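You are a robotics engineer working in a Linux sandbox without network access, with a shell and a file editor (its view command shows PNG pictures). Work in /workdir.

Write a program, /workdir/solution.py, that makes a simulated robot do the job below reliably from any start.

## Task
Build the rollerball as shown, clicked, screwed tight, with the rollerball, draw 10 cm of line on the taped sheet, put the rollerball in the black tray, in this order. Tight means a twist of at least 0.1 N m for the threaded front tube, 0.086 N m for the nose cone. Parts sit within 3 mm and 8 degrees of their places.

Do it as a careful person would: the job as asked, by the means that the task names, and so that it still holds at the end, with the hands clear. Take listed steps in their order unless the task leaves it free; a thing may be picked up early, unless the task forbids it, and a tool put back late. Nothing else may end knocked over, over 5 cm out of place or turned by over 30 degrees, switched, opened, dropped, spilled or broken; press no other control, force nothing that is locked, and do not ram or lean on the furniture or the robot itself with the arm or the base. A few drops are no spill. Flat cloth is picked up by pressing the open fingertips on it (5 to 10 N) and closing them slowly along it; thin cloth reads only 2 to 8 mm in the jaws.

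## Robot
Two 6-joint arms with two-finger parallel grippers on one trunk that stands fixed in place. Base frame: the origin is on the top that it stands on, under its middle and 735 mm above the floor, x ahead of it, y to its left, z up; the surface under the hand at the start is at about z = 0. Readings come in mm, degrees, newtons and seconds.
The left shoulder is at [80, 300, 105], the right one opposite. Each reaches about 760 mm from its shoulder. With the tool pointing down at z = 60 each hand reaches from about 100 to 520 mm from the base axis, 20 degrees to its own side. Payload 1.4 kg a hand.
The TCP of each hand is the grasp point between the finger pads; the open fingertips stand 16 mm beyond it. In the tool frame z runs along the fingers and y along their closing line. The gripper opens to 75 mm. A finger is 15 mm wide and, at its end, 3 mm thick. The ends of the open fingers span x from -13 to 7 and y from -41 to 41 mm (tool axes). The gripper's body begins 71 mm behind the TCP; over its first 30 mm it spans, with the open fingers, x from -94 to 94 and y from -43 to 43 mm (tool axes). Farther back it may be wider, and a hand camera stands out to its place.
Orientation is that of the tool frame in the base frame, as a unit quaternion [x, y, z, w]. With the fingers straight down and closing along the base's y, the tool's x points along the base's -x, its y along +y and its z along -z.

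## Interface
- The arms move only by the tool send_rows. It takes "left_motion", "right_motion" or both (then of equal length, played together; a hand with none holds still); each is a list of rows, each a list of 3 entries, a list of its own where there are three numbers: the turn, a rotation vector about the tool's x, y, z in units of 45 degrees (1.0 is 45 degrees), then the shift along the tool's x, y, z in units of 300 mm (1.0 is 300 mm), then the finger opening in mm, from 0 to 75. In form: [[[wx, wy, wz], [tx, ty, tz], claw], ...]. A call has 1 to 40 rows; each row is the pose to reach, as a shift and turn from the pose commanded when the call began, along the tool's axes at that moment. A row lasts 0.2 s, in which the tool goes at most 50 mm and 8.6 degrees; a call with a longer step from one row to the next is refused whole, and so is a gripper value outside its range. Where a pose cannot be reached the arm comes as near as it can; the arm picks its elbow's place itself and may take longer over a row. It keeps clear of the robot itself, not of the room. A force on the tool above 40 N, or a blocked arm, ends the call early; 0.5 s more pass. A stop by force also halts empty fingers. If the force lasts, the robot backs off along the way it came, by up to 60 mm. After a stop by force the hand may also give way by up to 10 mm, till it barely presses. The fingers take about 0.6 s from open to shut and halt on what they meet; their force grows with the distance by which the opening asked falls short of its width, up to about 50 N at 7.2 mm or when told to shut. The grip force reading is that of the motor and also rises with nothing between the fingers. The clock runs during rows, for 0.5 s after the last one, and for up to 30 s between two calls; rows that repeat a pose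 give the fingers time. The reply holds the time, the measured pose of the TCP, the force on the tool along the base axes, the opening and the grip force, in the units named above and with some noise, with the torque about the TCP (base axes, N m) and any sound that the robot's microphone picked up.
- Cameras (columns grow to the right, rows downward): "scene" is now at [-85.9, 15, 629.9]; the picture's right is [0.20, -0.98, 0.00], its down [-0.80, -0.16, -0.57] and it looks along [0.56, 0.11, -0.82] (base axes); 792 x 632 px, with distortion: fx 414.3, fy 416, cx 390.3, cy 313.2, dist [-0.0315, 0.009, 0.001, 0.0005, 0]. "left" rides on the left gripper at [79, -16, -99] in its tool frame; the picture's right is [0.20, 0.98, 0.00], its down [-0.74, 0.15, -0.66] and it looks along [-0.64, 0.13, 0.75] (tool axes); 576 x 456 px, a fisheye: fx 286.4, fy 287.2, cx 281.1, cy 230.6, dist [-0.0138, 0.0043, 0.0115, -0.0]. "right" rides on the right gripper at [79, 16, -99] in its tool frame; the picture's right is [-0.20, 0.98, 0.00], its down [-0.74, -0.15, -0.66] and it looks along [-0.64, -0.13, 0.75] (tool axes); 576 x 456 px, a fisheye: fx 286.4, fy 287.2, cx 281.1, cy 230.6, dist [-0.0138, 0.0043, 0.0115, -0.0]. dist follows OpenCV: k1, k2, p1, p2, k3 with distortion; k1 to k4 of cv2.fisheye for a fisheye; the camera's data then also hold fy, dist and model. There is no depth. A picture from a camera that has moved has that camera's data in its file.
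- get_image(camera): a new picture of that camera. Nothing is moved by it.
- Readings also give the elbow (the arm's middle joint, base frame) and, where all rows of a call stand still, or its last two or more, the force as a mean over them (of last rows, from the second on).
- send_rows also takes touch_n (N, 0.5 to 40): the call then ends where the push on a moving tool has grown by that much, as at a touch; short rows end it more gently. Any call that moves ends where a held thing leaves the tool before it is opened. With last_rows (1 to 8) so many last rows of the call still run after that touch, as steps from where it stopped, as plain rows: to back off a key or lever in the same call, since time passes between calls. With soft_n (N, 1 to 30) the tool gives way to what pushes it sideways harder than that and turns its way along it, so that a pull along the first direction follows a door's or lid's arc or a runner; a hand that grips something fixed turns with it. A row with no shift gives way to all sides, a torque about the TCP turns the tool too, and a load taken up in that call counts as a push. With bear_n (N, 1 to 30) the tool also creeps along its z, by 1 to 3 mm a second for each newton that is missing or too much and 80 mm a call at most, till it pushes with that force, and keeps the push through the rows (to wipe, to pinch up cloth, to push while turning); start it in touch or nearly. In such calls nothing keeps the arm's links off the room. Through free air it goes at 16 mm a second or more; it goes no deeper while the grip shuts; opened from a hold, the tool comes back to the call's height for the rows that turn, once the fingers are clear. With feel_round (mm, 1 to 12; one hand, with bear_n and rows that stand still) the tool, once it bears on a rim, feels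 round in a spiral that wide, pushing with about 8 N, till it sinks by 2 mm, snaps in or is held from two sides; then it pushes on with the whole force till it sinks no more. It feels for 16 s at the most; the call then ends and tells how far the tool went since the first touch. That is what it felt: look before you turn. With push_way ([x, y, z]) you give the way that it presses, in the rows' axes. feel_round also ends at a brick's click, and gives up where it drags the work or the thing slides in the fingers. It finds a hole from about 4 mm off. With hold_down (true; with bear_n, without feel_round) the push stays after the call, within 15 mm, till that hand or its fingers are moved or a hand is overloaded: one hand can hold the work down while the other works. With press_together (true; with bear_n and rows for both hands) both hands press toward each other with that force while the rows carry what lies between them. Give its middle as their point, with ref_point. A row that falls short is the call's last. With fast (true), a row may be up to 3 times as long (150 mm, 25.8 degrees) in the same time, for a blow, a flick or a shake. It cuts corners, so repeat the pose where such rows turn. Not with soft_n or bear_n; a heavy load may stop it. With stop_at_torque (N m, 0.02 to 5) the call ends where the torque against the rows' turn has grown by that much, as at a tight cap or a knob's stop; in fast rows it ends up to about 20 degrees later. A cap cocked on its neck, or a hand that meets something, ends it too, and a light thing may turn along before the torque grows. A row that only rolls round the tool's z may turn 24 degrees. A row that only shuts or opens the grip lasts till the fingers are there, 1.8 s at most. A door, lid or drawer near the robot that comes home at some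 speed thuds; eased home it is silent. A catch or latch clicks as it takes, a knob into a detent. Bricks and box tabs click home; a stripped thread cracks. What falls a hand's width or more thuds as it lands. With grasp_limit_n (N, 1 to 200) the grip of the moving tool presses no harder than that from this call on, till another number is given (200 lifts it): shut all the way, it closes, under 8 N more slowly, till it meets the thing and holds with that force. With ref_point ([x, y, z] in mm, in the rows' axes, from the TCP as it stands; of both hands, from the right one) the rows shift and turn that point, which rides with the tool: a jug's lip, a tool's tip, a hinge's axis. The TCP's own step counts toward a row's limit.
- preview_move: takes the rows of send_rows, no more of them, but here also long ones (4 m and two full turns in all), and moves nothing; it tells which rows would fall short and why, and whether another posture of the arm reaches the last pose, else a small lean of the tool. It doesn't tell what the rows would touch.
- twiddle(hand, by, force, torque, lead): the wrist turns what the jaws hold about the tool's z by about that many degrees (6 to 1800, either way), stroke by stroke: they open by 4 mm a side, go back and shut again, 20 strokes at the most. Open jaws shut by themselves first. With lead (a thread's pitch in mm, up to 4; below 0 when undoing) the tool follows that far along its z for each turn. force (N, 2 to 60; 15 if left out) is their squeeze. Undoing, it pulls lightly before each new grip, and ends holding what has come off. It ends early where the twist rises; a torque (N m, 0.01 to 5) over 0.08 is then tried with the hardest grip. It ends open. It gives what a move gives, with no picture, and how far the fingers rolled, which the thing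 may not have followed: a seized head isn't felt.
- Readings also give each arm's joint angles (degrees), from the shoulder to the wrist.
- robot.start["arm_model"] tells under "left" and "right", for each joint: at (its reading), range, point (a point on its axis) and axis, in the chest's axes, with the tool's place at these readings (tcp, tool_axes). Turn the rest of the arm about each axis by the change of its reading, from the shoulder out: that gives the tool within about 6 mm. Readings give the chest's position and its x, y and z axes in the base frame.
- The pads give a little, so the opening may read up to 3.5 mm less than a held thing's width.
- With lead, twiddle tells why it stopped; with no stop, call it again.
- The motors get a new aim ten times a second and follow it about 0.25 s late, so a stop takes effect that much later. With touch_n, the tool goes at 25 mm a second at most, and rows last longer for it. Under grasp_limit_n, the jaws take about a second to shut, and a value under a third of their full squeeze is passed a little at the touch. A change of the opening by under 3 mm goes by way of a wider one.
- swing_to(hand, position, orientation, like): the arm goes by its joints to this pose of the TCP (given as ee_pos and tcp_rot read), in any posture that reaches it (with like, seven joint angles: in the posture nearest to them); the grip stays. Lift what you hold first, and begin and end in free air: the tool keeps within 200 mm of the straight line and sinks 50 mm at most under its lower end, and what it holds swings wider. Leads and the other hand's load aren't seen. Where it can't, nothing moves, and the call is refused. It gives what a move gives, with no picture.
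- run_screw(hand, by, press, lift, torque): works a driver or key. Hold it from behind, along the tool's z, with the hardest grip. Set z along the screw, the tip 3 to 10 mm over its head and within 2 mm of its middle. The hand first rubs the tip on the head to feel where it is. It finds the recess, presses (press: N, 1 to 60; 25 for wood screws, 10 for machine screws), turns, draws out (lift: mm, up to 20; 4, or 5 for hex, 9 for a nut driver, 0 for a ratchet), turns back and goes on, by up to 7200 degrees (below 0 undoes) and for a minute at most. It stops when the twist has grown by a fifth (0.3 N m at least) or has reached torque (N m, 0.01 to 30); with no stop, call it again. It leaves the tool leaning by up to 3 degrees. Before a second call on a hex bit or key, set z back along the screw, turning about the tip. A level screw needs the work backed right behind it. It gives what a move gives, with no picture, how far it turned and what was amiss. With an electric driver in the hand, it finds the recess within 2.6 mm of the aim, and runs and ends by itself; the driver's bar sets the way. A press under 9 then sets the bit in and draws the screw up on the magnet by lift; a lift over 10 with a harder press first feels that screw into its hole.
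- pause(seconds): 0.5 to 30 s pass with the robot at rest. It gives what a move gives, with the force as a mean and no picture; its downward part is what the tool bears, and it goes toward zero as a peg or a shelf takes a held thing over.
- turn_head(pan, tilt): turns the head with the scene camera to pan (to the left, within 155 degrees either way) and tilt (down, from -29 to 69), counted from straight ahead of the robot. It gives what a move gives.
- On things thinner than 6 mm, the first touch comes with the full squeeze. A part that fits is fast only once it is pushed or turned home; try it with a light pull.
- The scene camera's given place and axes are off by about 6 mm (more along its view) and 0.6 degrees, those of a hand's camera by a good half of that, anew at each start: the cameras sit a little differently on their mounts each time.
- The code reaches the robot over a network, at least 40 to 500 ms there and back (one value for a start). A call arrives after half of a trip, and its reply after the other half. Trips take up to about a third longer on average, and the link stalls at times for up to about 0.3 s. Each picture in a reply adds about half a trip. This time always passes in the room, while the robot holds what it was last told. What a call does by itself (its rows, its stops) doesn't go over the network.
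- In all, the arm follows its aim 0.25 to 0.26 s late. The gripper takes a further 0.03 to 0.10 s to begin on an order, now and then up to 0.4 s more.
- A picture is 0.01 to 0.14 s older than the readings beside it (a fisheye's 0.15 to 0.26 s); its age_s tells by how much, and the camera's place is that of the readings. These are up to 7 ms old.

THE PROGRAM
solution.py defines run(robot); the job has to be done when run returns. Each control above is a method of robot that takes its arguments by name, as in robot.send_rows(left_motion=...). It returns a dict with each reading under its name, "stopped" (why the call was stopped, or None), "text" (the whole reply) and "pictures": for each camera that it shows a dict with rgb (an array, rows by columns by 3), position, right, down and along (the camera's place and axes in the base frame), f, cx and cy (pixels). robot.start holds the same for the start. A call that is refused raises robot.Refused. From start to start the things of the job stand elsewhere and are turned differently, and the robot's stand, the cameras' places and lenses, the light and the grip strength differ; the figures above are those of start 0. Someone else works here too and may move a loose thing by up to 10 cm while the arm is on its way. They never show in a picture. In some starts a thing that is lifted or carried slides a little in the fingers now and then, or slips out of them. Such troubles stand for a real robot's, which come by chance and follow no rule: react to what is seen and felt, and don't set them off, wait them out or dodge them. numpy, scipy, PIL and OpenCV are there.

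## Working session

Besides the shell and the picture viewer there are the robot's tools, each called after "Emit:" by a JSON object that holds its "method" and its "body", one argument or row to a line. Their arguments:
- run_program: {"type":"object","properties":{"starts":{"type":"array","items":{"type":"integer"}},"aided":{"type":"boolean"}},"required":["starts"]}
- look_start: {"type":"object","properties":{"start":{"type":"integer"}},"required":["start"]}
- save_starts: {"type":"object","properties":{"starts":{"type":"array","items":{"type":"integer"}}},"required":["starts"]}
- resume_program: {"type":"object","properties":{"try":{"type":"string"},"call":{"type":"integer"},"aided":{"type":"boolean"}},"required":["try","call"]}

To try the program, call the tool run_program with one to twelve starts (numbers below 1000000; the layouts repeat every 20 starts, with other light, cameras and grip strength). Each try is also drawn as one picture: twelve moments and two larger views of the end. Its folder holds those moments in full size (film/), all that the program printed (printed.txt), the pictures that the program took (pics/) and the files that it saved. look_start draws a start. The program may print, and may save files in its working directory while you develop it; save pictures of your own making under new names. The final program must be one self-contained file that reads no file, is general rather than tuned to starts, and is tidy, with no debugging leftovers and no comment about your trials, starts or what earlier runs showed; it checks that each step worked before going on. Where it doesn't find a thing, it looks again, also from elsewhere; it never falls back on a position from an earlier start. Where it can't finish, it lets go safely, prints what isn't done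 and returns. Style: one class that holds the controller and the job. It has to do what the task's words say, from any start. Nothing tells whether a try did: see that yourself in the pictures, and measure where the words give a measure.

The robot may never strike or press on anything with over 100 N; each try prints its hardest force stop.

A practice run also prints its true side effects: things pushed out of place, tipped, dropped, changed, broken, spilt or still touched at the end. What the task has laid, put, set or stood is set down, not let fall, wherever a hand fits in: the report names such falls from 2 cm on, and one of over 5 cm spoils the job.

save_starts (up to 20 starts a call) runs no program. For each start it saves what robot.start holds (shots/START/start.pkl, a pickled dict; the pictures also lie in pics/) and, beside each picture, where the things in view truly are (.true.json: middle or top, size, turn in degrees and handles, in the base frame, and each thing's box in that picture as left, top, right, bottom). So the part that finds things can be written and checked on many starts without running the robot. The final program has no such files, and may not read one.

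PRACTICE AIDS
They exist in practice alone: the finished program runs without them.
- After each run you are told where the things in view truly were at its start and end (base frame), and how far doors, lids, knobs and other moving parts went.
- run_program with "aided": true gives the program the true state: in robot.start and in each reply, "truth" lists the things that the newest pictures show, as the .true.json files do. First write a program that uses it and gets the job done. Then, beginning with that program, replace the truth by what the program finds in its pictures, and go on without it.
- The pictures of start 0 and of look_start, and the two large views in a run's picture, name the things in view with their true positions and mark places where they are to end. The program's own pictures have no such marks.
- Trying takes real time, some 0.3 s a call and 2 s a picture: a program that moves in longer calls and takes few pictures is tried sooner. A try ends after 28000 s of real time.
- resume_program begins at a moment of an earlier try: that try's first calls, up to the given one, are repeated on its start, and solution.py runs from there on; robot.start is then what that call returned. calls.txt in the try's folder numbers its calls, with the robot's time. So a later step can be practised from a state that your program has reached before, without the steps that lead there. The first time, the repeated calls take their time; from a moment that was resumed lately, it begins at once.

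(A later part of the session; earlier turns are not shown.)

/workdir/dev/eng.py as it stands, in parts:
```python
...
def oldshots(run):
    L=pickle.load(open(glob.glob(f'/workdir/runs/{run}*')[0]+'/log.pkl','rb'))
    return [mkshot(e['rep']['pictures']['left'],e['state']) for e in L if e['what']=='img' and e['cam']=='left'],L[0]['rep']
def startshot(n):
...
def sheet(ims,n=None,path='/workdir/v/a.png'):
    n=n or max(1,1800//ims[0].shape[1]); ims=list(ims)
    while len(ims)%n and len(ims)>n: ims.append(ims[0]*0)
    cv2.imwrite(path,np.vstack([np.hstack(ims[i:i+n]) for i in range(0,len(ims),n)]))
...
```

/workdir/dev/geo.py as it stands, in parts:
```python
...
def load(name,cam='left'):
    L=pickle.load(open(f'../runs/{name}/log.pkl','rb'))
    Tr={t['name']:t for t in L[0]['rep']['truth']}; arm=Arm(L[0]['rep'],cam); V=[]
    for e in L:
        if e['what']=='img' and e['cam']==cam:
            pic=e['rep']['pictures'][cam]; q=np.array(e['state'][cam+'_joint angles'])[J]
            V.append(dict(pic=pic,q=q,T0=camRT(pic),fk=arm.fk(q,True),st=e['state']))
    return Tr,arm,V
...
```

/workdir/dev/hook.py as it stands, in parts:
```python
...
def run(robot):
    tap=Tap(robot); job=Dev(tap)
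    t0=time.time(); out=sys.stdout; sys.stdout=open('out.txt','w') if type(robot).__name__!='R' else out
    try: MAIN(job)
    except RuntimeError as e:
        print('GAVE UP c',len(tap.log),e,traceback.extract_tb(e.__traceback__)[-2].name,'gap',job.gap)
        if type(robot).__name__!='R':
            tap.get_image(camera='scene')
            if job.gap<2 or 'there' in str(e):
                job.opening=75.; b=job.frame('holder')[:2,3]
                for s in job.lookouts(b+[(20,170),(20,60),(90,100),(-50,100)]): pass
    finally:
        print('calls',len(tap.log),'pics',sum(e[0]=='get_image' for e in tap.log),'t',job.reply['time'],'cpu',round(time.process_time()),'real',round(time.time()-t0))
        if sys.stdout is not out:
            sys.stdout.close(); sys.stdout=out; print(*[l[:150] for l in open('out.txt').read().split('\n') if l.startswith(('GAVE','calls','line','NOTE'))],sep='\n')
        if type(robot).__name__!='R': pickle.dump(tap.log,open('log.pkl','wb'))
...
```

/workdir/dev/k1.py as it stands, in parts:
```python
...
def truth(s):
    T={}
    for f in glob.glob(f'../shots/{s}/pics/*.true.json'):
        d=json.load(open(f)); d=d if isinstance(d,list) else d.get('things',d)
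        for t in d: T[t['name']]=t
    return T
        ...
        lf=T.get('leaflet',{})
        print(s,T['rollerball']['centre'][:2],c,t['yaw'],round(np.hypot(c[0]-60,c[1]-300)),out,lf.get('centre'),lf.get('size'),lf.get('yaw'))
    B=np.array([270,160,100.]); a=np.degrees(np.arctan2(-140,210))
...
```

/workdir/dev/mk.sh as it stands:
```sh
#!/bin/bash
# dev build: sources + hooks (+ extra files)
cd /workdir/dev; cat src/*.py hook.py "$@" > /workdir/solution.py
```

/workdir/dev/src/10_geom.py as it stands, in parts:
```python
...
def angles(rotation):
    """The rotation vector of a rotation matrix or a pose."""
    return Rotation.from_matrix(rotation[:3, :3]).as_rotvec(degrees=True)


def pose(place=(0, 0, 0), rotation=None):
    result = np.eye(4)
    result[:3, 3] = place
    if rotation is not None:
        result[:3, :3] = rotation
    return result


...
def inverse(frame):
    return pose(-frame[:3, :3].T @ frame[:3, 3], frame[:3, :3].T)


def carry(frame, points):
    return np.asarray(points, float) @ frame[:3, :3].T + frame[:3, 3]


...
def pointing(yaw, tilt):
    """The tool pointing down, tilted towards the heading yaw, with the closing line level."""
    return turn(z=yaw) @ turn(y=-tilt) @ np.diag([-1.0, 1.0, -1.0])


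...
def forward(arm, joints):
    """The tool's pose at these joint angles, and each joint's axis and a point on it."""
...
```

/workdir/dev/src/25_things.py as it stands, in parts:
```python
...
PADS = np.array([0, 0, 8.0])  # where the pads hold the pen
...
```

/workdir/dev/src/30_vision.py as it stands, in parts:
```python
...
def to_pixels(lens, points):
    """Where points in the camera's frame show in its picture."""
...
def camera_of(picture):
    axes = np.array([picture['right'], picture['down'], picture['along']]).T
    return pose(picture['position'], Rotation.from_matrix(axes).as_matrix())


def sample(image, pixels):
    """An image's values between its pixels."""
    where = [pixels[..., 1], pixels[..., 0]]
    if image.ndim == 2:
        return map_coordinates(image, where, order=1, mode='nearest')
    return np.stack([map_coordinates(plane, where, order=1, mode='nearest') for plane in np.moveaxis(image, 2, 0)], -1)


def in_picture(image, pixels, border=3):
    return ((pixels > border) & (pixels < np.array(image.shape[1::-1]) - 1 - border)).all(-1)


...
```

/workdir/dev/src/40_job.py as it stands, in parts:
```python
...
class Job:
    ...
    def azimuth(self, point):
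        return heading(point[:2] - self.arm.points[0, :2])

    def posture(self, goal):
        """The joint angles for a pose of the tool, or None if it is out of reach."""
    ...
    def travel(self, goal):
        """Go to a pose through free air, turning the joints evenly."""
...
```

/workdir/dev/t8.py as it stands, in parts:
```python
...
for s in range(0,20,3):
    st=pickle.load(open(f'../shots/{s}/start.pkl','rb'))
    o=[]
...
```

View /workdir/v/a.png

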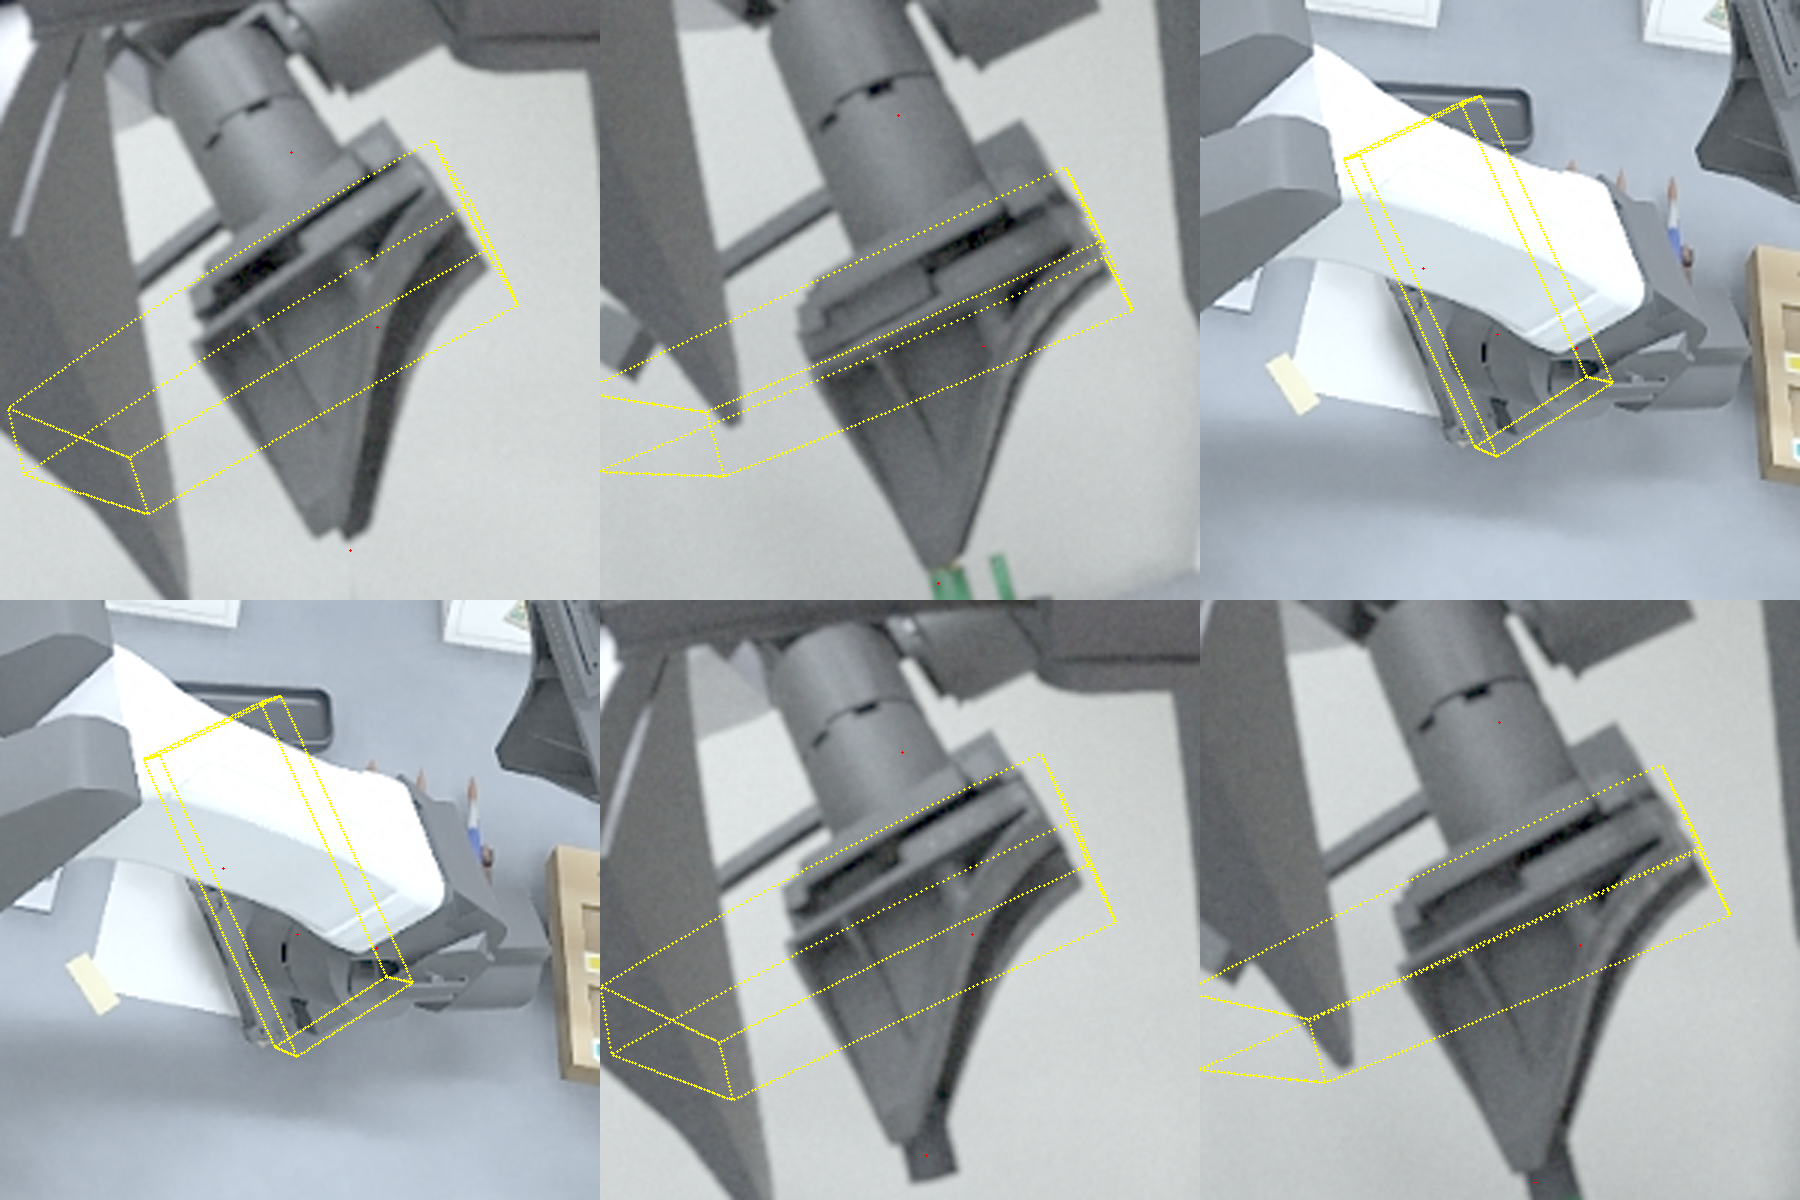

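```bash
cd /workdir/dev; cat > w2.py <<'E'
from eng import *
from k1 import truth
ims=[]
for s in (0,1,2,4,5,6,7,9,12,13,16,19):
    st=pickle.load(open(f'../shots/{s}/start.pkl','rb')); T=truth(s); B=T['rollerball']['centre']
    row=[]
    for cam in ('scene','left'):
        pic=st['pictures'][cam]; xs=np.arange(0,700,2.); ys=B[1]+np.arange(200,440,2.)
        g=np.stack(np.broadcast_arrays(xs[:,None],ys,0),-1); px=to_pixels(pic,carry(inverse(camera_of(pic)),g)); im=sample(pic['rgb'].astype(np.float32),px)*in_picture(pic['rgb'],px)[...,None]
        im=(255*(im/255)**.8).astype(np.uint8)[...,::-1].copy(); im[::6,70]=(0,0,255); row.append(im[::-1,::-1])
    im=np.ascontiguousarray(np.hstack(row)); cv2.putText(im,str(s),(3,20),0,.7,(0,255,255),2); ims.append(im)
sheet(ims,6)
E
python3 w2.py
```

```text
(no output)
```

View /workdir/v/a.png

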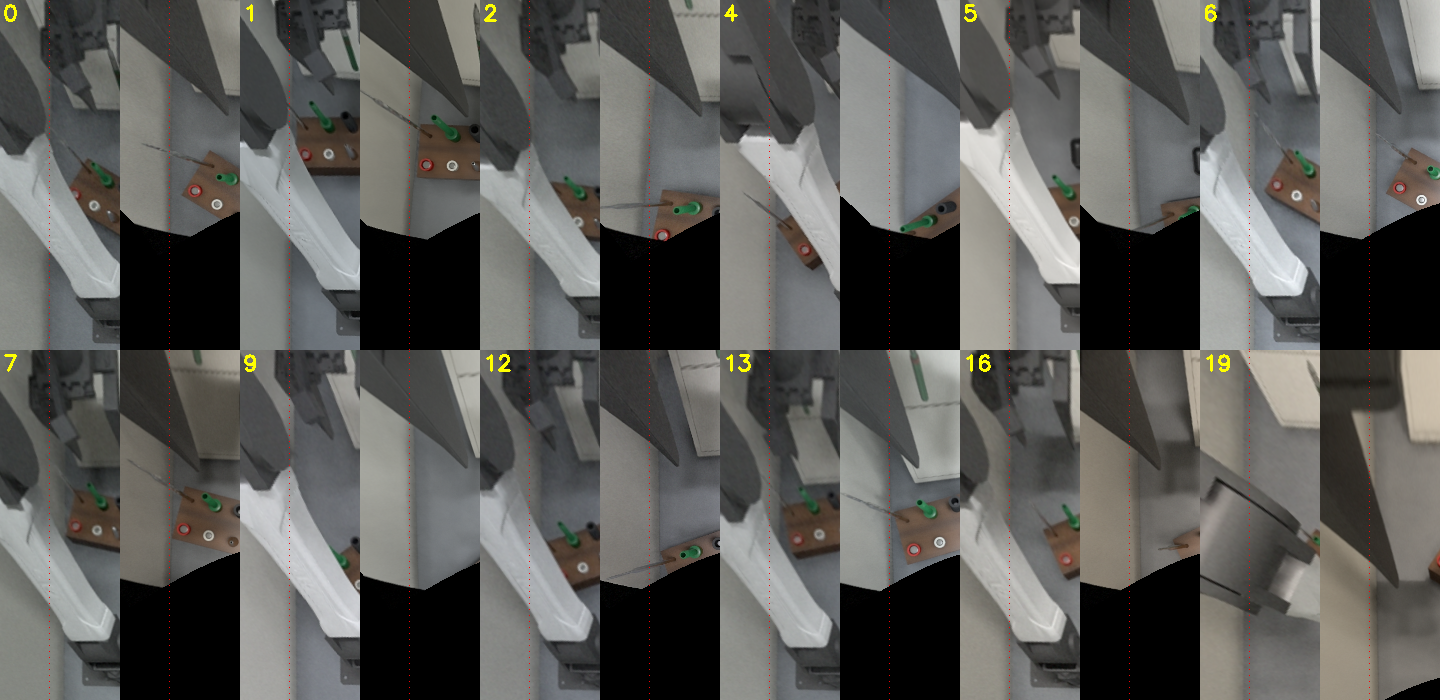

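```bash
cd /workdir/dev; cat > y6.py <<'E'
def MAIN(job):
    first=[1]
    def pv(poses):
        if any(job.posture(g) is None for g in poses): return '-'
        rows=[]; q=job.joints; 
        path=[forward(job.arm,j)[0] for j in np.linspace(q,job.posture(poses[0]),12)[1:]]+poses[1:]
        for g in path:
            s=inverse(job.read)@g; rows.append([(angles(s)/45).tolist(),(s[:3,3]/300).tolist(),40])
        r=job.robot.preview_move(left_motion=rows); bad='short' in r['text']
        if first and (bad or len(first)==1) and len(first)<3: print('NOTE',list(r),r['text'][:600].replace('\n','|')); first.append(1)
        return 'B' if 'body' in r['text'] else 'x' if bad and 'no row' not in r['text'] else 'o'
    job.travel(pose((280,100,190),pointing(-40,12)))
    for B in ((270,160),(270,210),(270,110),(220,110),(270,360)):
        B=np.r_[B,0]; S=B+[20,-135,0]; az=job.azimuth(S)
        print('NOTE',B,'pull',[pv([pose(B+[0,0,z],pointing(y,55))@pose(-PADS) for z in (175,120,62)]) for y in (-60,0,60)])
        for pitch in (120,130):
            out=[]
            for lean in (172,162):
                for sh in (0,18):
                    o=''
                    for d in (80,90,100,110):
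                        R=pointing(az-d,pitch-lean); tip=PADS+101*np.array([-np.sin(np.radians(pitch)),0,-np.cos(np.radians(pitch))])
                        o+=pv([pose(S+[x+sh,0,z],R)@pose(-tip) for x,z in((-60,30),(-60,0),(60,0),(60,25))])
                    out.append(o)
            print('NOTE  ',pitch,out)
E
./mk.sh y6.py; sed -i 's/l\[:150\] for l/l[:700] for l/' hook.py; ./mk.sh y6.py
```

```text
(no output)
```

Emit:
{"method": "run_program", "body": {
  "starts": [19],
  "aided": true
}}

```text
start 19: the program ran to its end; ended at 38 s after 100 calls; force stops 0; side effects: none; picture: runs/028_start19/film.png
truly, at the start (base frame, mm): brass balance weight middle [177.0, 444.0, 36.0], turned -124.0 degrees; red band middle [251.0, 554.0, 29.0], turned -124.0 degrees; black grip sleeve middle [244.0, 452.0, 39.0], turned -124.0 degrees; white ring middle [226.0, 517.0, 29.0], turned -124.0 degrees; ink refill middle [294.0, 524.0, 68.0], turned -124.0 degrees; threaded front tube middle [269.0, 488.0, 52.0], turned -124.0 degrees; nose cone middle [201.0, 481.0, 39.0], turned -124.0 degrees; rollerball middle [270.0, 360.0, 54.0], turned -90.0 degrees; taped sheet middle [290.0, 225.0, 0.0], its own corners [[202.0, 287.0, 0.0], [202.0, 163.0, 0.0], [378.0, 163.0, 0.0], [378.0, 287.0, 0.0]], 100% lying open; tray top [458.0, 268.0, 4.0], turned -88.0 degrees; mixing dish middle [420.0, -210.0, 9.0], turned -90.0 degrees; pen parts board middle [235.0, 484.0, 18.0], turned -124.0 degrees; square water flask middle [420.0, -130.0, 31.0], turned -90.0 degrees; paint caddy middle [275.0, -140.0, 14.0], turned -90.0 degrees; flask cap middle [420.0, -60.0, 8.0], turned -90.0 degrees; leaflet middle [644.0, -145.0, 133.0], turned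 -90.0 degrees
truly, at the end (base frame, mm): brass balance weight middle [177.0, 444.0, 36.0], turned -124.0 degrees; red band middle [251.0, 554.0, 29.0], turned -124.0 degrees; black grip sleeve middle [244.0, 452.0, 39.0], turned -124.0 degrees; white ring middle [226.0, 517.0, 29.0], turned -124.0 degrees; ink refill middle [294.0, 524.0, 68.0], turned -124.0 degrees; threaded front tube middle [269.0, 488.0, 52.0], turned -124.0 degrees; nose cone middle [201.0, 481.0, 39.0], turned -124.0 degrees; rollerball middle [270.0, 360.0, 54.0], turned -90.0 degrees; taped sheet middle [290.0, 225.0, 0.0], its own corners [[202.0, 287.0, 0.0], [202.0, 163.0, 0.0], [378.0, 163.0, 0.0], [378.0, 287.0, 0.0]], 100% lying open; tray top [458.0, 268.0, 4.0], turned -88.0 degrees; mixing dish middle [420.0, -210.0, 9.0], turned -90.0 degrees; thick black brush middle [323.0, 120.0, 19.0], turned -90.0 degrees; thin red brush middle [323.0, 84.0, 17.0], turned -90.0 degrees; medium blue brush middle [323.0, 48.0, 18.0], turned -90.0 degrees; brush rest middle [303.0, 85.0, 9.0], turned -90.0 degrees; square water flask middle [420.0, -130.0, 31.0], turned -90.0 degrees
NOTE ['stopped', 'text', 'every row is in reach', 'truth', 'pictures'] every row is in reach
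NOTE [270 160   0] pull ['o', 'o', '-']
NOTE   120 ['---o', '--oo', '--oo', '-ooo']
NOTE   130 ['--oo', '--oo', '-ooo', '-ooo']
NOTE [270 210   0] pull ['o', 'o', '-']
NOTE   120 ['---o', '--oo', '-ooo', '-ooo']
NOTE   130 ['--oo', '--oo', '-ooo', '-ooo']
NOTE [270 110   0] pull ['o', 'o', '-']
NOTE   120 ['---o', '--oo', '--oo', '--oo']
NOTE   130 ['--oo', '--oo', '--oo', '--oo']
NOTE [220 110   0] pull ['o', 'o', '-']
NOTE   120 ['---o', '--oo', '--oo', '--oo']
NOTE   130 ['--oo', '--oo', '-ooo', '-ooo']
NOTE ['stopped', 'text', 'left hand would fall short', 'truth', 'pictures'] left hand would fall short: row 12, 13 (row 12: the arm would meet the robot's body; short by 20.0 mm and 0.0 degrees; another posture of the arm reaches the last pose)
NOTE [270 360   0] pull ['-', 'B', 'o']
NOTE   120 ['---o', '--oo', '-ooo', '-ooo']
NOTE   130 ['--oo', '--oo', '-ooo', 'oooo']
calls 101 pics 0 t 4.3 cpu 4 real 50
```

```bash
cd /workdir/dev; wc -l src/*; cat src/00_head.py src/10_geom.py src/20_solids.py src/25_things.py
```

```text
   16 src/00_head.py
  106 src/10_geom.py
   81 src/20_solids.py
   77 src/25_things.py
  159 src/30_vision.py
   45 src/35_search.py
  276 src/40_job.py
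  151 src/42_parts.py
  127 src/44_pen.py
   15 src/49_run.py
 1053 total
"""Build the rollerball, draw a line with it and lay it in the tray, all with the left hand.

Lengths are in mm, angles in degrees, poses are 4 x 4 matrices. Things are found by fitting the
edges of simple solids to the pictures. The same fit calibrates the arm and its camera.
"""
from types import SimpleNamespace as Record

import cv2
import numpy as np
from scipy.ndimage import map_coordinates
from scipy.spatial.transform import Rotation

UP = np.array([0.0, 0.0, 1.0])
JOINTS = [0, 1, 3, 4, 5, 6]  # the readings that belong to real joints


# ---------------------------------------------------------------- poses and the arm

def turn(x=0.0, y=0.0, z=0.0):
    """The rotation matrix of a rotation vector."""
    return cv2.Rodrigues(np.radians([x, y, z]))[0]


def angles(rotation):
    """The rotation vector of a rotation matrix or a pose."""
    return Rotation.from_matrix(rotation[:3, :3]).as_rotvec(degrees=True)


def pose(place=(0, 0, 0), rotation=None):
    result = np.eye(4)
    result[:3, 3] = place
    if rotation is not None:
        result[:3, :3] = rotation
    return result


def nudge(change):
    """The pose of three shifts and a rotation vector."""
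    return pose(change[:3], turn(*change[3:]))


def inverse(frame):
    return pose(-frame[:3, :3].T @ frame[:3, 3], frame[:3, :3].T)


def carry(frame, points):
    return np.asarray(points, float) @ frame[:3, :3].T + frame[:3, 3]


def shifted(frame, shift):
    return pose(shift) @ frame


def turned(frame, rotation, point):
    """A pose after a rotation about a point."""
    return pose(point - rotation @ point, rotation) @ frame


def length(vectors):
    return np.linalg.norm(vectors, axis=-1)


def unit(vectors):
    return vectors / np.maximum(length(vectors)[..., None], 1e-9)


def between(a, b):
    """The shortest rotation vector that takes direction a to direction b."""
    axis = np.cross(a, b)
    return unit(axis) * np.degrees(np.arctan2(length(axis), a @ b))


def heading(vector):
    return np.degrees(np.arctan2(vector[1], vector[0]))


def pointing(yaw, tilt):
    """The tool pointing down, tilted towards the heading yaw, with the closing line level."""
    return turn(z=yaw) @ turn(y=-tilt) @ np.diag([-1.0, 1.0, -1.0])


def arm_of(start):
    model, chest = start['arm_model']['left'], np.array(start['chest position'])
    tool = Rotation.from_matrix(np.array(model['tool_axes']).T).as_matrix()
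    return Record(zero=np.array(model['at'])[JOINTS], limits=np.array(model['range'])[JOINTS],
                  points=np.array(model['point'])[JOINTS] + chest,
                  axes=unit(np.array(model['axis'])[JOINTS]), tool=pose(model['tcp'] + chest, tool))


def forward(arm, joints):
    """The tool's pose at these joint angles, and each joint's axis and a point on it."""
    frame, axes, points = np.eye(4), [], []
    for axis, point, angle in zip(arm.axes, arm.points, joints - arm.zero):
        axes.append(frame[:3, :3] @ axis)
        points.append(carry(frame, point))
        rotation = turn(*axis * angle)
        frame = frame @ pose(point - rotation @ point, rotation)
    return frame @ arm.tool, np.array(axes), np.array(points)


def joints_for(arm, goal, joints, margin=0.0):
    """The joint angles nearest to a goal pose from a first guess, and what is left to go."""
    for _ in range(60):
        tool, axes, points = forward(arm, joints)
        left = np.r_[goal[:3, 3] - tool[:3, 3], 150 * np.radians(angles(goal @ inverse(tool)))]
        if length(left) < 0.005:
            break
        slope = np.vstack([np.cross(axes, tool[:3, 3] - points).T, 150 * axes.T])
        step = np.degrees(np.linalg.solve(slope.T @ slope + 4 * np.eye(6), slope.T @ left))
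        step *= min(1.0, 25 / np.abs(step).max())
        joints = np.clip(joints + step, arm.limits[:, 0] + margin, arm.limits[:, 1] - margin)
    return joints, length(left)


def reading_error(arm, joints, offsets, sag):
    """What takes the tool's pose as read to its true pose: joint offsets and sag under its weight."""
    tool, axes, points = forward(arm, joints)
    weight = tool[:3, 3] - 110 * tool[:3, 2]
    lever = (np.cross(weight - points[1:4], -UP) * axes[1:4]).sum(1) / 100
    return forward(arm, joints + offsets + np.r_[0, sag * lever, 0, 0])[0] @ inverse(tool)


# ---------------------------------------------------------------- solids
# A solid has edges(eye): points on its edges as seen from there, with their directions;
# holds(points, margin): which points lie inside it; and a bounding sphere (middle, reach).

def segment(a, b, step=1.5):
    a, b = np.asarray(a, float), np.asarray(b, float)
    count = max(1, int(length(b - a) / step))
    along = (np.arange(count)[:, None] + 0.5) / count
    return np.hstack([a + along * (b - a), np.tile(unit(b - a), (count, 1))])


def circle(z, radius, step=1.5):
    angle = np.linspace(0, 2 * np.pi, max(10, int(2 * np.pi * radius / step)), endpoint=False)
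    cos, sin = np.cos(angle), np.sin(angle)
    return np.stack([radius * cos, radius * sin, z + 0 * cos, -sin, cos, 0 * cos], 1)


def lathe(outside, bore=0.0, rims=None, step=1.5):
    """A turned part. outside: (height, radius) from the bottom up; rims: the circles that show."""
    heights, radii = np.array(outside, float).T
    if rims is None:
        rims = list(outside) + ([(heights[-1], bore)] if bore else [])

    def edges(eye):
        found = [circle(z, radius, step) for z, radius in rims]
        for (z0, r0), (z1, r1) in zip(outside, outside[1:]):
            if z1 - z0 < 2:
                continue
            cosine = (r0 + (r1 - r0) * (eye[2] - z0) / (z1 - z0)) / max(length(eye[:2]), 1e-6)
            for side in (-1, 1) if abs(cosine) < 1 else ():
                angle = np.arctan2(eye[1], eye[0]) + side * np.arccos(cosine)
                out = np.array([np.cos(angle), np.sin(angle), 0])
                found.append(segment(r0 * out + z0 * UP, r1 * out + z1 * UP, step))
        return np.vstack(found)

    def holds(points, margin):
        z, radius = points[..., 2], np.hypot(points[..., 0], points[..., 1])
        return ((z > heights[0] - margin) & (z < heights[-1] + margin)
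                & (radius < np.interp(z, heights, radii) + margin) & (radius > (bore - margin if bore else -1)))

    return Record(edges=edges, holds=holds, middle=UP * (heights[0] + heights[-1]) / 2,
                  reach=np.hypot(np.ptp(heights) / 2, radii.max()))


def prism(corners, low, high, step=1.5, inset=0.0, upright=False, foot=False):
    """An upright prism over a convex, anticlockwise outline.

    Its top edges show, less an inset at the corners; if asked, its upright and foot edges too.
    """
    corners = np.c_[corners, np.zeros(len(corners))]
    sides = unit(np.roll(corners, -1, 0) - corners)
    normals = np.cross(sides, UP)
    found = [segment(a + inset * side + z * UP, b - inset * side + z * UP, step)
             for a, b, side in zip(corners, np.roll(corners, -1, 0), sides) for z in (high, low)[:1 + foot]]
    if upright:
        found += [segment(a + low * UP, a + high * UP, step) for a in corners]

    def holds(points, margin):
        return ((points[..., 2] > low - margin) & (points[..., 2] < high + margin)
                & (points @ normals.T < (corners * normals).sum(1) + margin).all(-1))

    middle = corners.mean(0)
    return Record(edges=lambda eye: np.vstack(found), holds=holds, middle=middle + UP * (low + high) / 2,
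                  reach=np.hypot((high - low) / 2, length(corners - middle).max()))


def rectangle(size):
    return np.array([(1, 1), (-1, 1), (-1, -1), (1, -1)]) * np.array(size) / 2


def joined(*pieces):
    """One solid of several, each given with its shift."""
    pieces = [(solid, np.array(shift, float)) for solid, shift in pieces]
    middles = np.array([solid.middle + shift for solid, shift in pieces])
    middle = (middles.min(0) + middles.max(0)) / 2
    return Record(
        edges=lambda eye: np.vstack([solid.edges(eye - shift) + np.r_[shift, 0, 0, 0] for solid, shift in pieces]),
        holds=lambda points, margin: np.any([solid.holds(points - shift, margin) for solid, shift in pieces], 0),
        middle=middle, reach=max(length(m - middle) + solid.reach for m, (solid, _) in zip(middles, pieces)))


def fingers(gap):
    """The fingers at an opening, and the gripper's body, in the tool's frame."""
    back = np.array([(6.5, 2.8, 15.0), (6.75, 7.35, -11.5), (6.6, 25.9, -55.7)])
    front = np.array([(-4.4, 0.0, 16.0), (-17.5, 0.2, 2.3), (-50.0, 2.5, -33.2)])

    def edges(eye):
        found = []
        for side in (-1, 1):
            for line in (back, front) if side * eye[1] < gap / 2 - 6 else (back,):
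                line = (line + [0, gap / 2, 0]) * [1, side, 1]
                found += [segment(a + (b - a) / 8, b - (b - a) / 8, 2) for a, b in zip(line, line[1:])]
            found.append(segment((7, side * (gap / 2 + 0.6), 14.7), (7, side * (gap / 2 + 1.2), 14.7), 0.19))
        return np.vstack(found)

    def holds(points, margin):
        x, out, z = points[..., 0], np.abs(points[..., 1]) - gap / 2, points[..., 2]
        finger = ((z < 15.5 + margin) & (x < 6.6 + margin) & (out > -margin)
                  & (x > np.interp(z, (-66, -33, 2, 16), (-90, -50, -17.5, -4.4)) - margin)
                  & (out < np.interp(z, back[::-1, 2], back[::-1, 1]) + margin))
        return finger | ((z < margin - 62) & (x < 28 + margin) & (x > -94 - margin) & (out < 30 + margin))

    return Record(edges=edges, holds=holds, middle=np.array([-20, 0, -40.0]), reach=100.0)


# ---------------------------------------------------------------- the things of the job

SHEET_SIZE, BOARD_SIZE, TRAY_SIZE = (176, 125, 0.1), (170, 95, 26), (245, 55, 16)
SHEET = prism(rectangle(SHEET_SIZE[:2]), 0, SHEET_SIZE[2], step=3, inset=22)
BOARD = prism(rectangle(BOARD_SIZE[:2]), 0, BOARD_SIZE[2], step=3, inset=3, upright=True, foot=True)
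TRAY = prism(rectangle(TRAY_SIZE[:2]), 0, TRAY_SIZE[2], step=3, inset=14)
SCREW_HEAD = lathe([(6.7, 3.85), (8.05, 3.85)], rims=[(8.05, 3.85)])
HOLDER = joined((prism(rectangle((48.5, 74.5)), 0, 6.7, step=2, inset=1), (0, 0, 0)),
                (lathe([(6.7, 20.75), (33.1, 20.75)], step=2), (0, 0, 0)),
                (SCREW_HEAD, (0, 30, 0)), (SCREW_HEAD, (0, -30, 0)))
HEXAGON = [10.39 * turn(z=angle)[:2, 0] for angle in range(0, 360, 60)]
BARREL = joined((prism(HEXAGON, 0, 75, upright=True, foot=True), (0, 0, 0)),
                (lathe([(75, 7.2), (91, 7.2)], 5.55, rims=[(91, 7.2), (91, 5.55)], step=1), (0, 0, 0)))
BARREL_FOOT, BARREL_LENGTH, PEN_LENGTH = 8, 91, 155


def part(name, outside, bore, place, grip, mouth, seat, rims=None, turns=0, tilt=10):
    """A part of the pen.

    place: where it stands, in the board's frame; grip: how far up it the fingertips hold it.
    Heights along the pen: its lower end meets the rim that it must pass at mouth, and ends at seat.
    """
    return Record(name=name, solid=lathe(outside, bore, rims, step=1), place=place, grip=grip, mouth=mouth,
                  seat=seat, turns=turns, tilt=tilt, height=outside[-1][0], radius=max(r for _, r in outside))


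PARTS = [
    part('ink refill', [(0, 2.3), (9, 2.3), (9.01, 3), (100, 3), (104, 1.2), (124, 1.2), (125, 0.4)], 0,
         (-66, 26, 5), grip=76, mouth=91, seat=30, rims=[(0, 2.3), (9.01, 3)], tilt=15),
    part('brass weight', [(0, 4.8), (20, 4.8)], 3.2, (66, -26, 26), grip=15, mouth=155, seat=70, tilt=13),
    part('red band', [(0, 10.3), (6, 10.3)], 7.5, (-66, -26, 26), grip=3.5, mouth=91, seat=75),
    part('threaded front tube', [(0, 10.3), (12, 10.3), (13.5, 5.1), (51, 5.1)], 3.4, (-22, 26, 26),
         grip=5.5, mouth=155, seat=81, turns=4, tilt=12),
    part('black grip sleeve', [(0, 9.6), (26, 9.6)], 5.5, (22, 26, 26), grip=12, mouth=132, seat=94, tilt=12),
    part('white ring', [(0, 8.8), (5, 8.8)], 5.5, (-22, -26, 26), grip=3.3, mouth=132, seat=120),
    part('nose cone', [(0, 8.8), (8, 8.8), (25, 2.7)], 1.3, (22, -26, 26), grip=4.5, mouth=155, seat=124.5,
         rims=[(0, 8.8), (25, 2.7), (25, 1.3)], turns=4.5, tilt=12),
]


TIPS = np.array([0.5, 0, 14])  # where the fingertips hold a part, in the tool's frame
PADS = np.array([0, 0, 8.0])  # where the pads hold the pen
STROKE = 122
SAFE_HEIGHT = 182  # fingertips at this height pass over the pen
JOINT_SLACK = 0.2  # by how much a joint may be off its calibration
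CALIBRATION = {'offsets': (np.zeros(6), (0.01, 1.5, 1.5, 1.5, 1.5, 1.5)), 'sag': (np.full(3, 0.2), 0.3),
               'mount': (np.zeros(6), (3, 3, 3, 0.3, 0.3, 0.3))}
CALIBRATION_VIEWS = [  # over what, how far short of it, how high, yaw and tilt of the tool, opening
    ('sheet', 20, 150, 0, 5, 75), ('sheet', 20, 110, -75, 0, 50), ('sheet', 0, 110, -90, -25, 25),
    ('sheet', 20, 130, 70, 0, 25), ('holder', 70, 160, 30, 30, 50), ('holder', 0, 160, 70, 0, 75),
    ('holder', 0, 160, -70, 0, 20), ('holder', 0, 160, 0, 0, 35), ('holder', 0, 200, 0, 12, 20)]
```

```bash
cd /workdir/dev; cat src/30_vision.py src/35_search.py
```

```text
# ---------------------------------------------------------------- pictures

def to_pixels(lens, points):
    """Where points in the camera's frame show in its picture."""
    k, x, y, z = lens['dist'], points[..., 0], points[..., 1], points[..., 2]
    if lens['model'] == 'fisheye':
        off = np.maximum(np.hypot(x, y), 1e-9)
        angle = np.arctan2(off, z)
        a2 = angle * angle
        scale = angle * (1 + a2 * (k[0] + a2 * (k[1] + a2 * (k[2] + a2 * k[3])))) / off
        u, v = x * scale, y * scale
    else:
        a, b = x / np.maximum(z, 1), y / np.maximum(z, 1)
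        r2 = np.minimum(a * a + b * b, 3)
        scale = 1 + r2 * (k[0] + r2 * (k[1] + r2 * k[4]))
        u = a * scale + 2 * k[2] * a * b + k[3] * (r2 + 2 * a * a)
        v = b * scale + 2 * k[3] * a * b + k[2] * (r2 + 2 * b * b)
    return np.stack([lens['f'] * u + lens['cx'], lens['fy'] * v + lens['cy']], -1)


def to_rays(lens, pixels):
    """The directions of a fisheye's pixels in the camera's frame."""
    k = lens['dist']
    flat = (np.asarray(pixels, float) - [lens['cx'], lens['cy']]) / [lens['f'], lens['fy']]
    angle = off = length(flat)
    for _ in range(6):
        a2 = angle * angle
        angle = off / (1 + a2 * (k[0] + a2 * (k[1] + a2 * (k[2] + a2 * k[3]))))
    return np.concatenate([unit(flat) * np.sin(angle)[..., None], np.cos(angle)[..., None]], -1)


def camera_of(picture):
    axes = np.array([picture['right'], picture['down'], picture['along']]).T
    return pose(picture['position'], Rotation.from_matrix(axes).as_matrix())


def sample(image, pixels):
    """An image's values between its pixels."""
    where = [pixels[..., 1], pixels[..., 0]]
    if image.ndim == 2:
        return map_coordinates(image, where, order=1, mode='nearest')
    return np.stack([map_coordinates(plane, where, order=1, mode='nearest') for plane in np.moveaxis(image, 2, 0)], -1)


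def in_picture(image, pixels, border=3):
    return ((pixels > border) & (pixels < np.array(image.shape[1::-1]) - 1 - border)).all(-1)


def edge_maps(image):
    """For eight directions, how clearly each pixel lies on an edge across that direction (0 to 1)."""
    smooth = cv2.GaussianBlur(255 * (image / 255) ** 0.7, (0, 0), 0.7)
    dx, dy = cv2.Sobel(smooth, -1, 1, 0, scale=0.125), cv2.Sobel(smooth, -1, 0, 1, scale=0.125)
    slopes = np.array([length(dx * np.cos(a) + dy * np.sin(a)) for a in np.arange(8) * np.pi / 8])
    clear = np.maximum(slopes - np.roll(slopes, 4, 0), 0)
    return (clear / (clear + 9)).astype(np.float32)


def hidden(points, solid, frame, margin):
    """Which points in the camera's frame lie behind a solid."""
    rays, distance = unit(points), length(points)
    middle = carry(frame, solid.middle)
    near = length(np.cross(rays, middle)) < solid.reach + margin + 1
    depths = (rays[near] @ middle)[:, None] + np.arange(-solid.reach, solid.reach, 1.0)
    inside = solid.holds(carry(inverse(frame), rays[near, None] * depths[..., None]), margin)
    result = np.zeros(len(points), bool)
    result[near] = (inside & (depths < distance[near, None] - 0.7) & (depths > 20)).any(1)
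    return result


def outline(shot, solid, frame, blockers=()):
    """The edge points of a solid that show in a shot, with their pixels and normals there.

    frame takes the solid to the camera's frame; blockers are (solid, frame, margin) likewise.
    """
    edges = solid.edges(inverse(frame)[:3, 3])
    edges = edges[in_picture(shot.image, to_pixels(shot.lens, carry(frame, edges[:, :3])))]
    for blocker in ((solid, frame, -0.25), *blockers):
        edges = edges[~hidden(carry(frame, edges[:, :3]), *blocker)]
    pixels = to_pixels(shot.lens, carry(frame, edges[:, :3]))
    along = unit(to_pixels(shot.lens, carry(frame, edges[:, :3] + 0.1 * edges[:, 3:])) - pixels)
    return Record(points=edges[:, :3], pixels=pixels, normals=along[:, ::-1] * [1, -1])


def match_scores(shot, line, radius):
    """How well an outline fits the shot's edges at each whole shift of up to radius pixels."""
    if shot.maps is None:
        shot.maps = np.pad(edge_maps(shot.image), ((0, 0), (80, 80), (80, 80)))
    bins = np.round(np.arctan2(line.normals[:, 1], line.normals[:, 0]) * 8 / np.pi).astype(int) % 8
    total = np.zeros((2 * radius + 1, 2 * radius + 1), np.float32)
    for k, (u, v) in zip(bins, np.round(line.pixels).astype(int) + 80):
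        total += shot.maps[k, v - radius:v + radius + 1, u - radius:u + radius + 1]
    return total / max(len(bins), 1)


def match(shot, line, radius):
    """The best shift of an outline, with a slight preference for small ones, and its score."""
    scores = match_scores(shot, line, radius)
    steps = np.arange(-radius, radius + 1)
    weighted = scores * (1 - 0.12 * (steps[:, None] ** 2 + steps ** 2) / radius ** 2)
    v, u = np.unravel_index(weighted.argmax(), scores.shape)
    return np.array([u - radius, v - radius]), float(scores[v, u])


def trace(image, line, reach, shift=(0, 0), least=10):
    """The edge points found across an outline, within reach pixels of it."""
    steps = np.arange(-reach - 1.5, reach + 1.51, 0.5)
    start = line.pixels + shift
    across = start[:, None] + line.normals[:, None] * steps[:, None]
    along = (line.normals[:, ::-1] * [1, -1])[:, None]
    values = sum(sample(image, across + k * along) for k in (-1, 0, 1)) / 3
    slope = length(values[:, 4:] - values[:, :-4])
    steps, rows = steps[2:-2], np.arange(len(start))
    peak = np.clip((slope * np.exp(-0.7 * (steps / reach) ** 2)).argmax(1), 1, len(steps) - 2)
    for _ in range(2):
        peak = np.clip(peak + np.argmax([slope[rows, peak + k] for k in (-1, 0, 1)], 0) - 1, 1, len(steps) - 2)
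    before, top, after = (slope[rows, peak + k] for k in (-1, 0, 1))
    offset = steps[peak] + 0.25 * (before - after) / np.minimum(before - 2 * top + after, -1e-6)
    good = (top > least) & (top >= before) & (top >= after)
    return Record(points=line.points[good], normals=line.normals[good],
                  pixels=(start + line.normals * offset[:, None])[good])


def misfit(lens, found, frame):
    return ((to_pixels(lens, carry(frame, found.points)) - found.pixels) * found.normals).sum(1)


def adjust(values, priors, views, tolerance, rounds=3):
    """Change named values so that the solids' edges come to lie on the edges found.

    priors maps the names to be changed to (mean, spread). Each view has a lens, the names it
    depends on, frames(values) with the solids' poses in its camera, and found, their edges.
    """
    spans, size = {}, 0
    for name, (mean, _) in priors.items():
        spans[name] = np.arange(size, size + len(mean))
        size += len(mean)
    means = np.concatenate([mean for mean, _ in priors.values()])
    weights = np.concatenate([np.broadcast_to(spread, len(mean)) for mean, spread in priors.values()]) ** -2.0

    def misfits(view, trial):
        frames = view.frames(trial)
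        return np.concatenate([misfit(view.lens, found, frames[name]) for name, found in view.found.items()])

    for _ in range(rounds):
        now = np.concatenate([values[name] for name in priors])
        normal, pull = np.diag(weights), weights * (now - means)
        for view in views:
            names = [name for name in view.names if name in priors]
            left = misfits(view, values)
            slope = np.array([(misfits(view, {**values, name: values[name] + step}) - left) * 1000
                              for name in names for step in np.eye(len(values[name])) / 1000])
            trust = slope / (1 + (left / tolerance) ** 2) / max(tolerance, 0.7) ** 2
            which = np.concatenate([spans[name] for name in names])
            normal[np.ix_(which, which)] += trust @ slope.T
            pull[which] += trust @ left
        now = now - np.linalg.solve(normal, pull)
        values.update({name: now[span] for name, span in spans.items()})


def overhead(shot, camera, xs, ys, z):
    """A shot's colours as seen from above on a level grid, and where it shows that grid."""
    grid = np.stack(np.broadcast_arrays(xs[:, None], ys, z), -1)
    points = carry(inverse(camera), grid)
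    pixels = to_pixels(shot.lens, points)
    shown = in_picture(shot.image, pixels) & (sample(shot.free, pixels / 4) > 0.99)
    return sample(shot.image, pixels), shown


def free_pixels(lens, shape, gap, eye):
    """Where a picture, at a quarter of its size, shows neither the gripper nor the lens's dark rim."""
    rays = to_rays(lens, np.moveaxis(np.mgrid[:shape[0]:4, :shape[1]:4][::-1], 0, -1))
    covered = hidden(400 * rays.reshape(-1, 3), fingers(gap), inverse(eye), 1.5).reshape(rays.shape[:2])
    return (~covered & (rays[..., 2] > 0.5)).astype(np.float32)


def best_rectangle(feature, shown, size, step):
    """The rectangle in which a feature stands out most on all sides: by how much, its cell and its heading."""
    best, side = (0.0, np.zeros(2), 0.0), int(length(np.array(shown.shape)))
    planes = np.stack([feature * shown, shown], -1).astype(np.float32)
    rows, columns = (int(extent / step / 2) for extent in size[:2])
    for yaw in range(0, 180, 3):
        warp = cv2.getRotationMatrix2D((shown.shape[1] / 2, shown.shape[0] / 2), -yaw, 1)
        warp[:, 2] += (side - np.array(shown.shape[::-1])) / 2
        upright = cv2.warpAffine(planes, warp, (side, side))
        contrasts = []
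        for axis, half, strip in ((0, rows, (2 * columns - 1, 5)), (1, columns, (5, 2 * rows - 1))):
            total, cover = np.moveaxis(cv2.blur(upright, strip), -1, 0)
            mean = np.where(cover > 0.3, total / np.maximum(cover, 0.3), np.nan)
            contrasts += [np.roll(mean, way * (half - 3), axis) - np.roll(mean, way * (half + 3), axis)
                          for way in (-1, 1)]
        contrasts = np.nan_to_num(contrasts, nan=0.05)
        score = (contrasts.mean(0) + contrasts.min(0)) / 2
        if score.max() > best[0]:
            row, column = np.unravel_index(score.argmax(), score.shape)
            best = score.max(), (cv2.invertAffineTransform(warp) @ [column, row, 1])[::-1], yaw
    return best


def tones(colours, table):
    """How bright, how red and how green colours are beside the table's, as logarithms."""
    red, green, blue = np.moveaxis(np.log((colours + 8) / (table + 8)), -1, 0)
    return Record(light=(red + green + blue) / 3, warm=red - blue, green=green - (red + blue) / 2)
```

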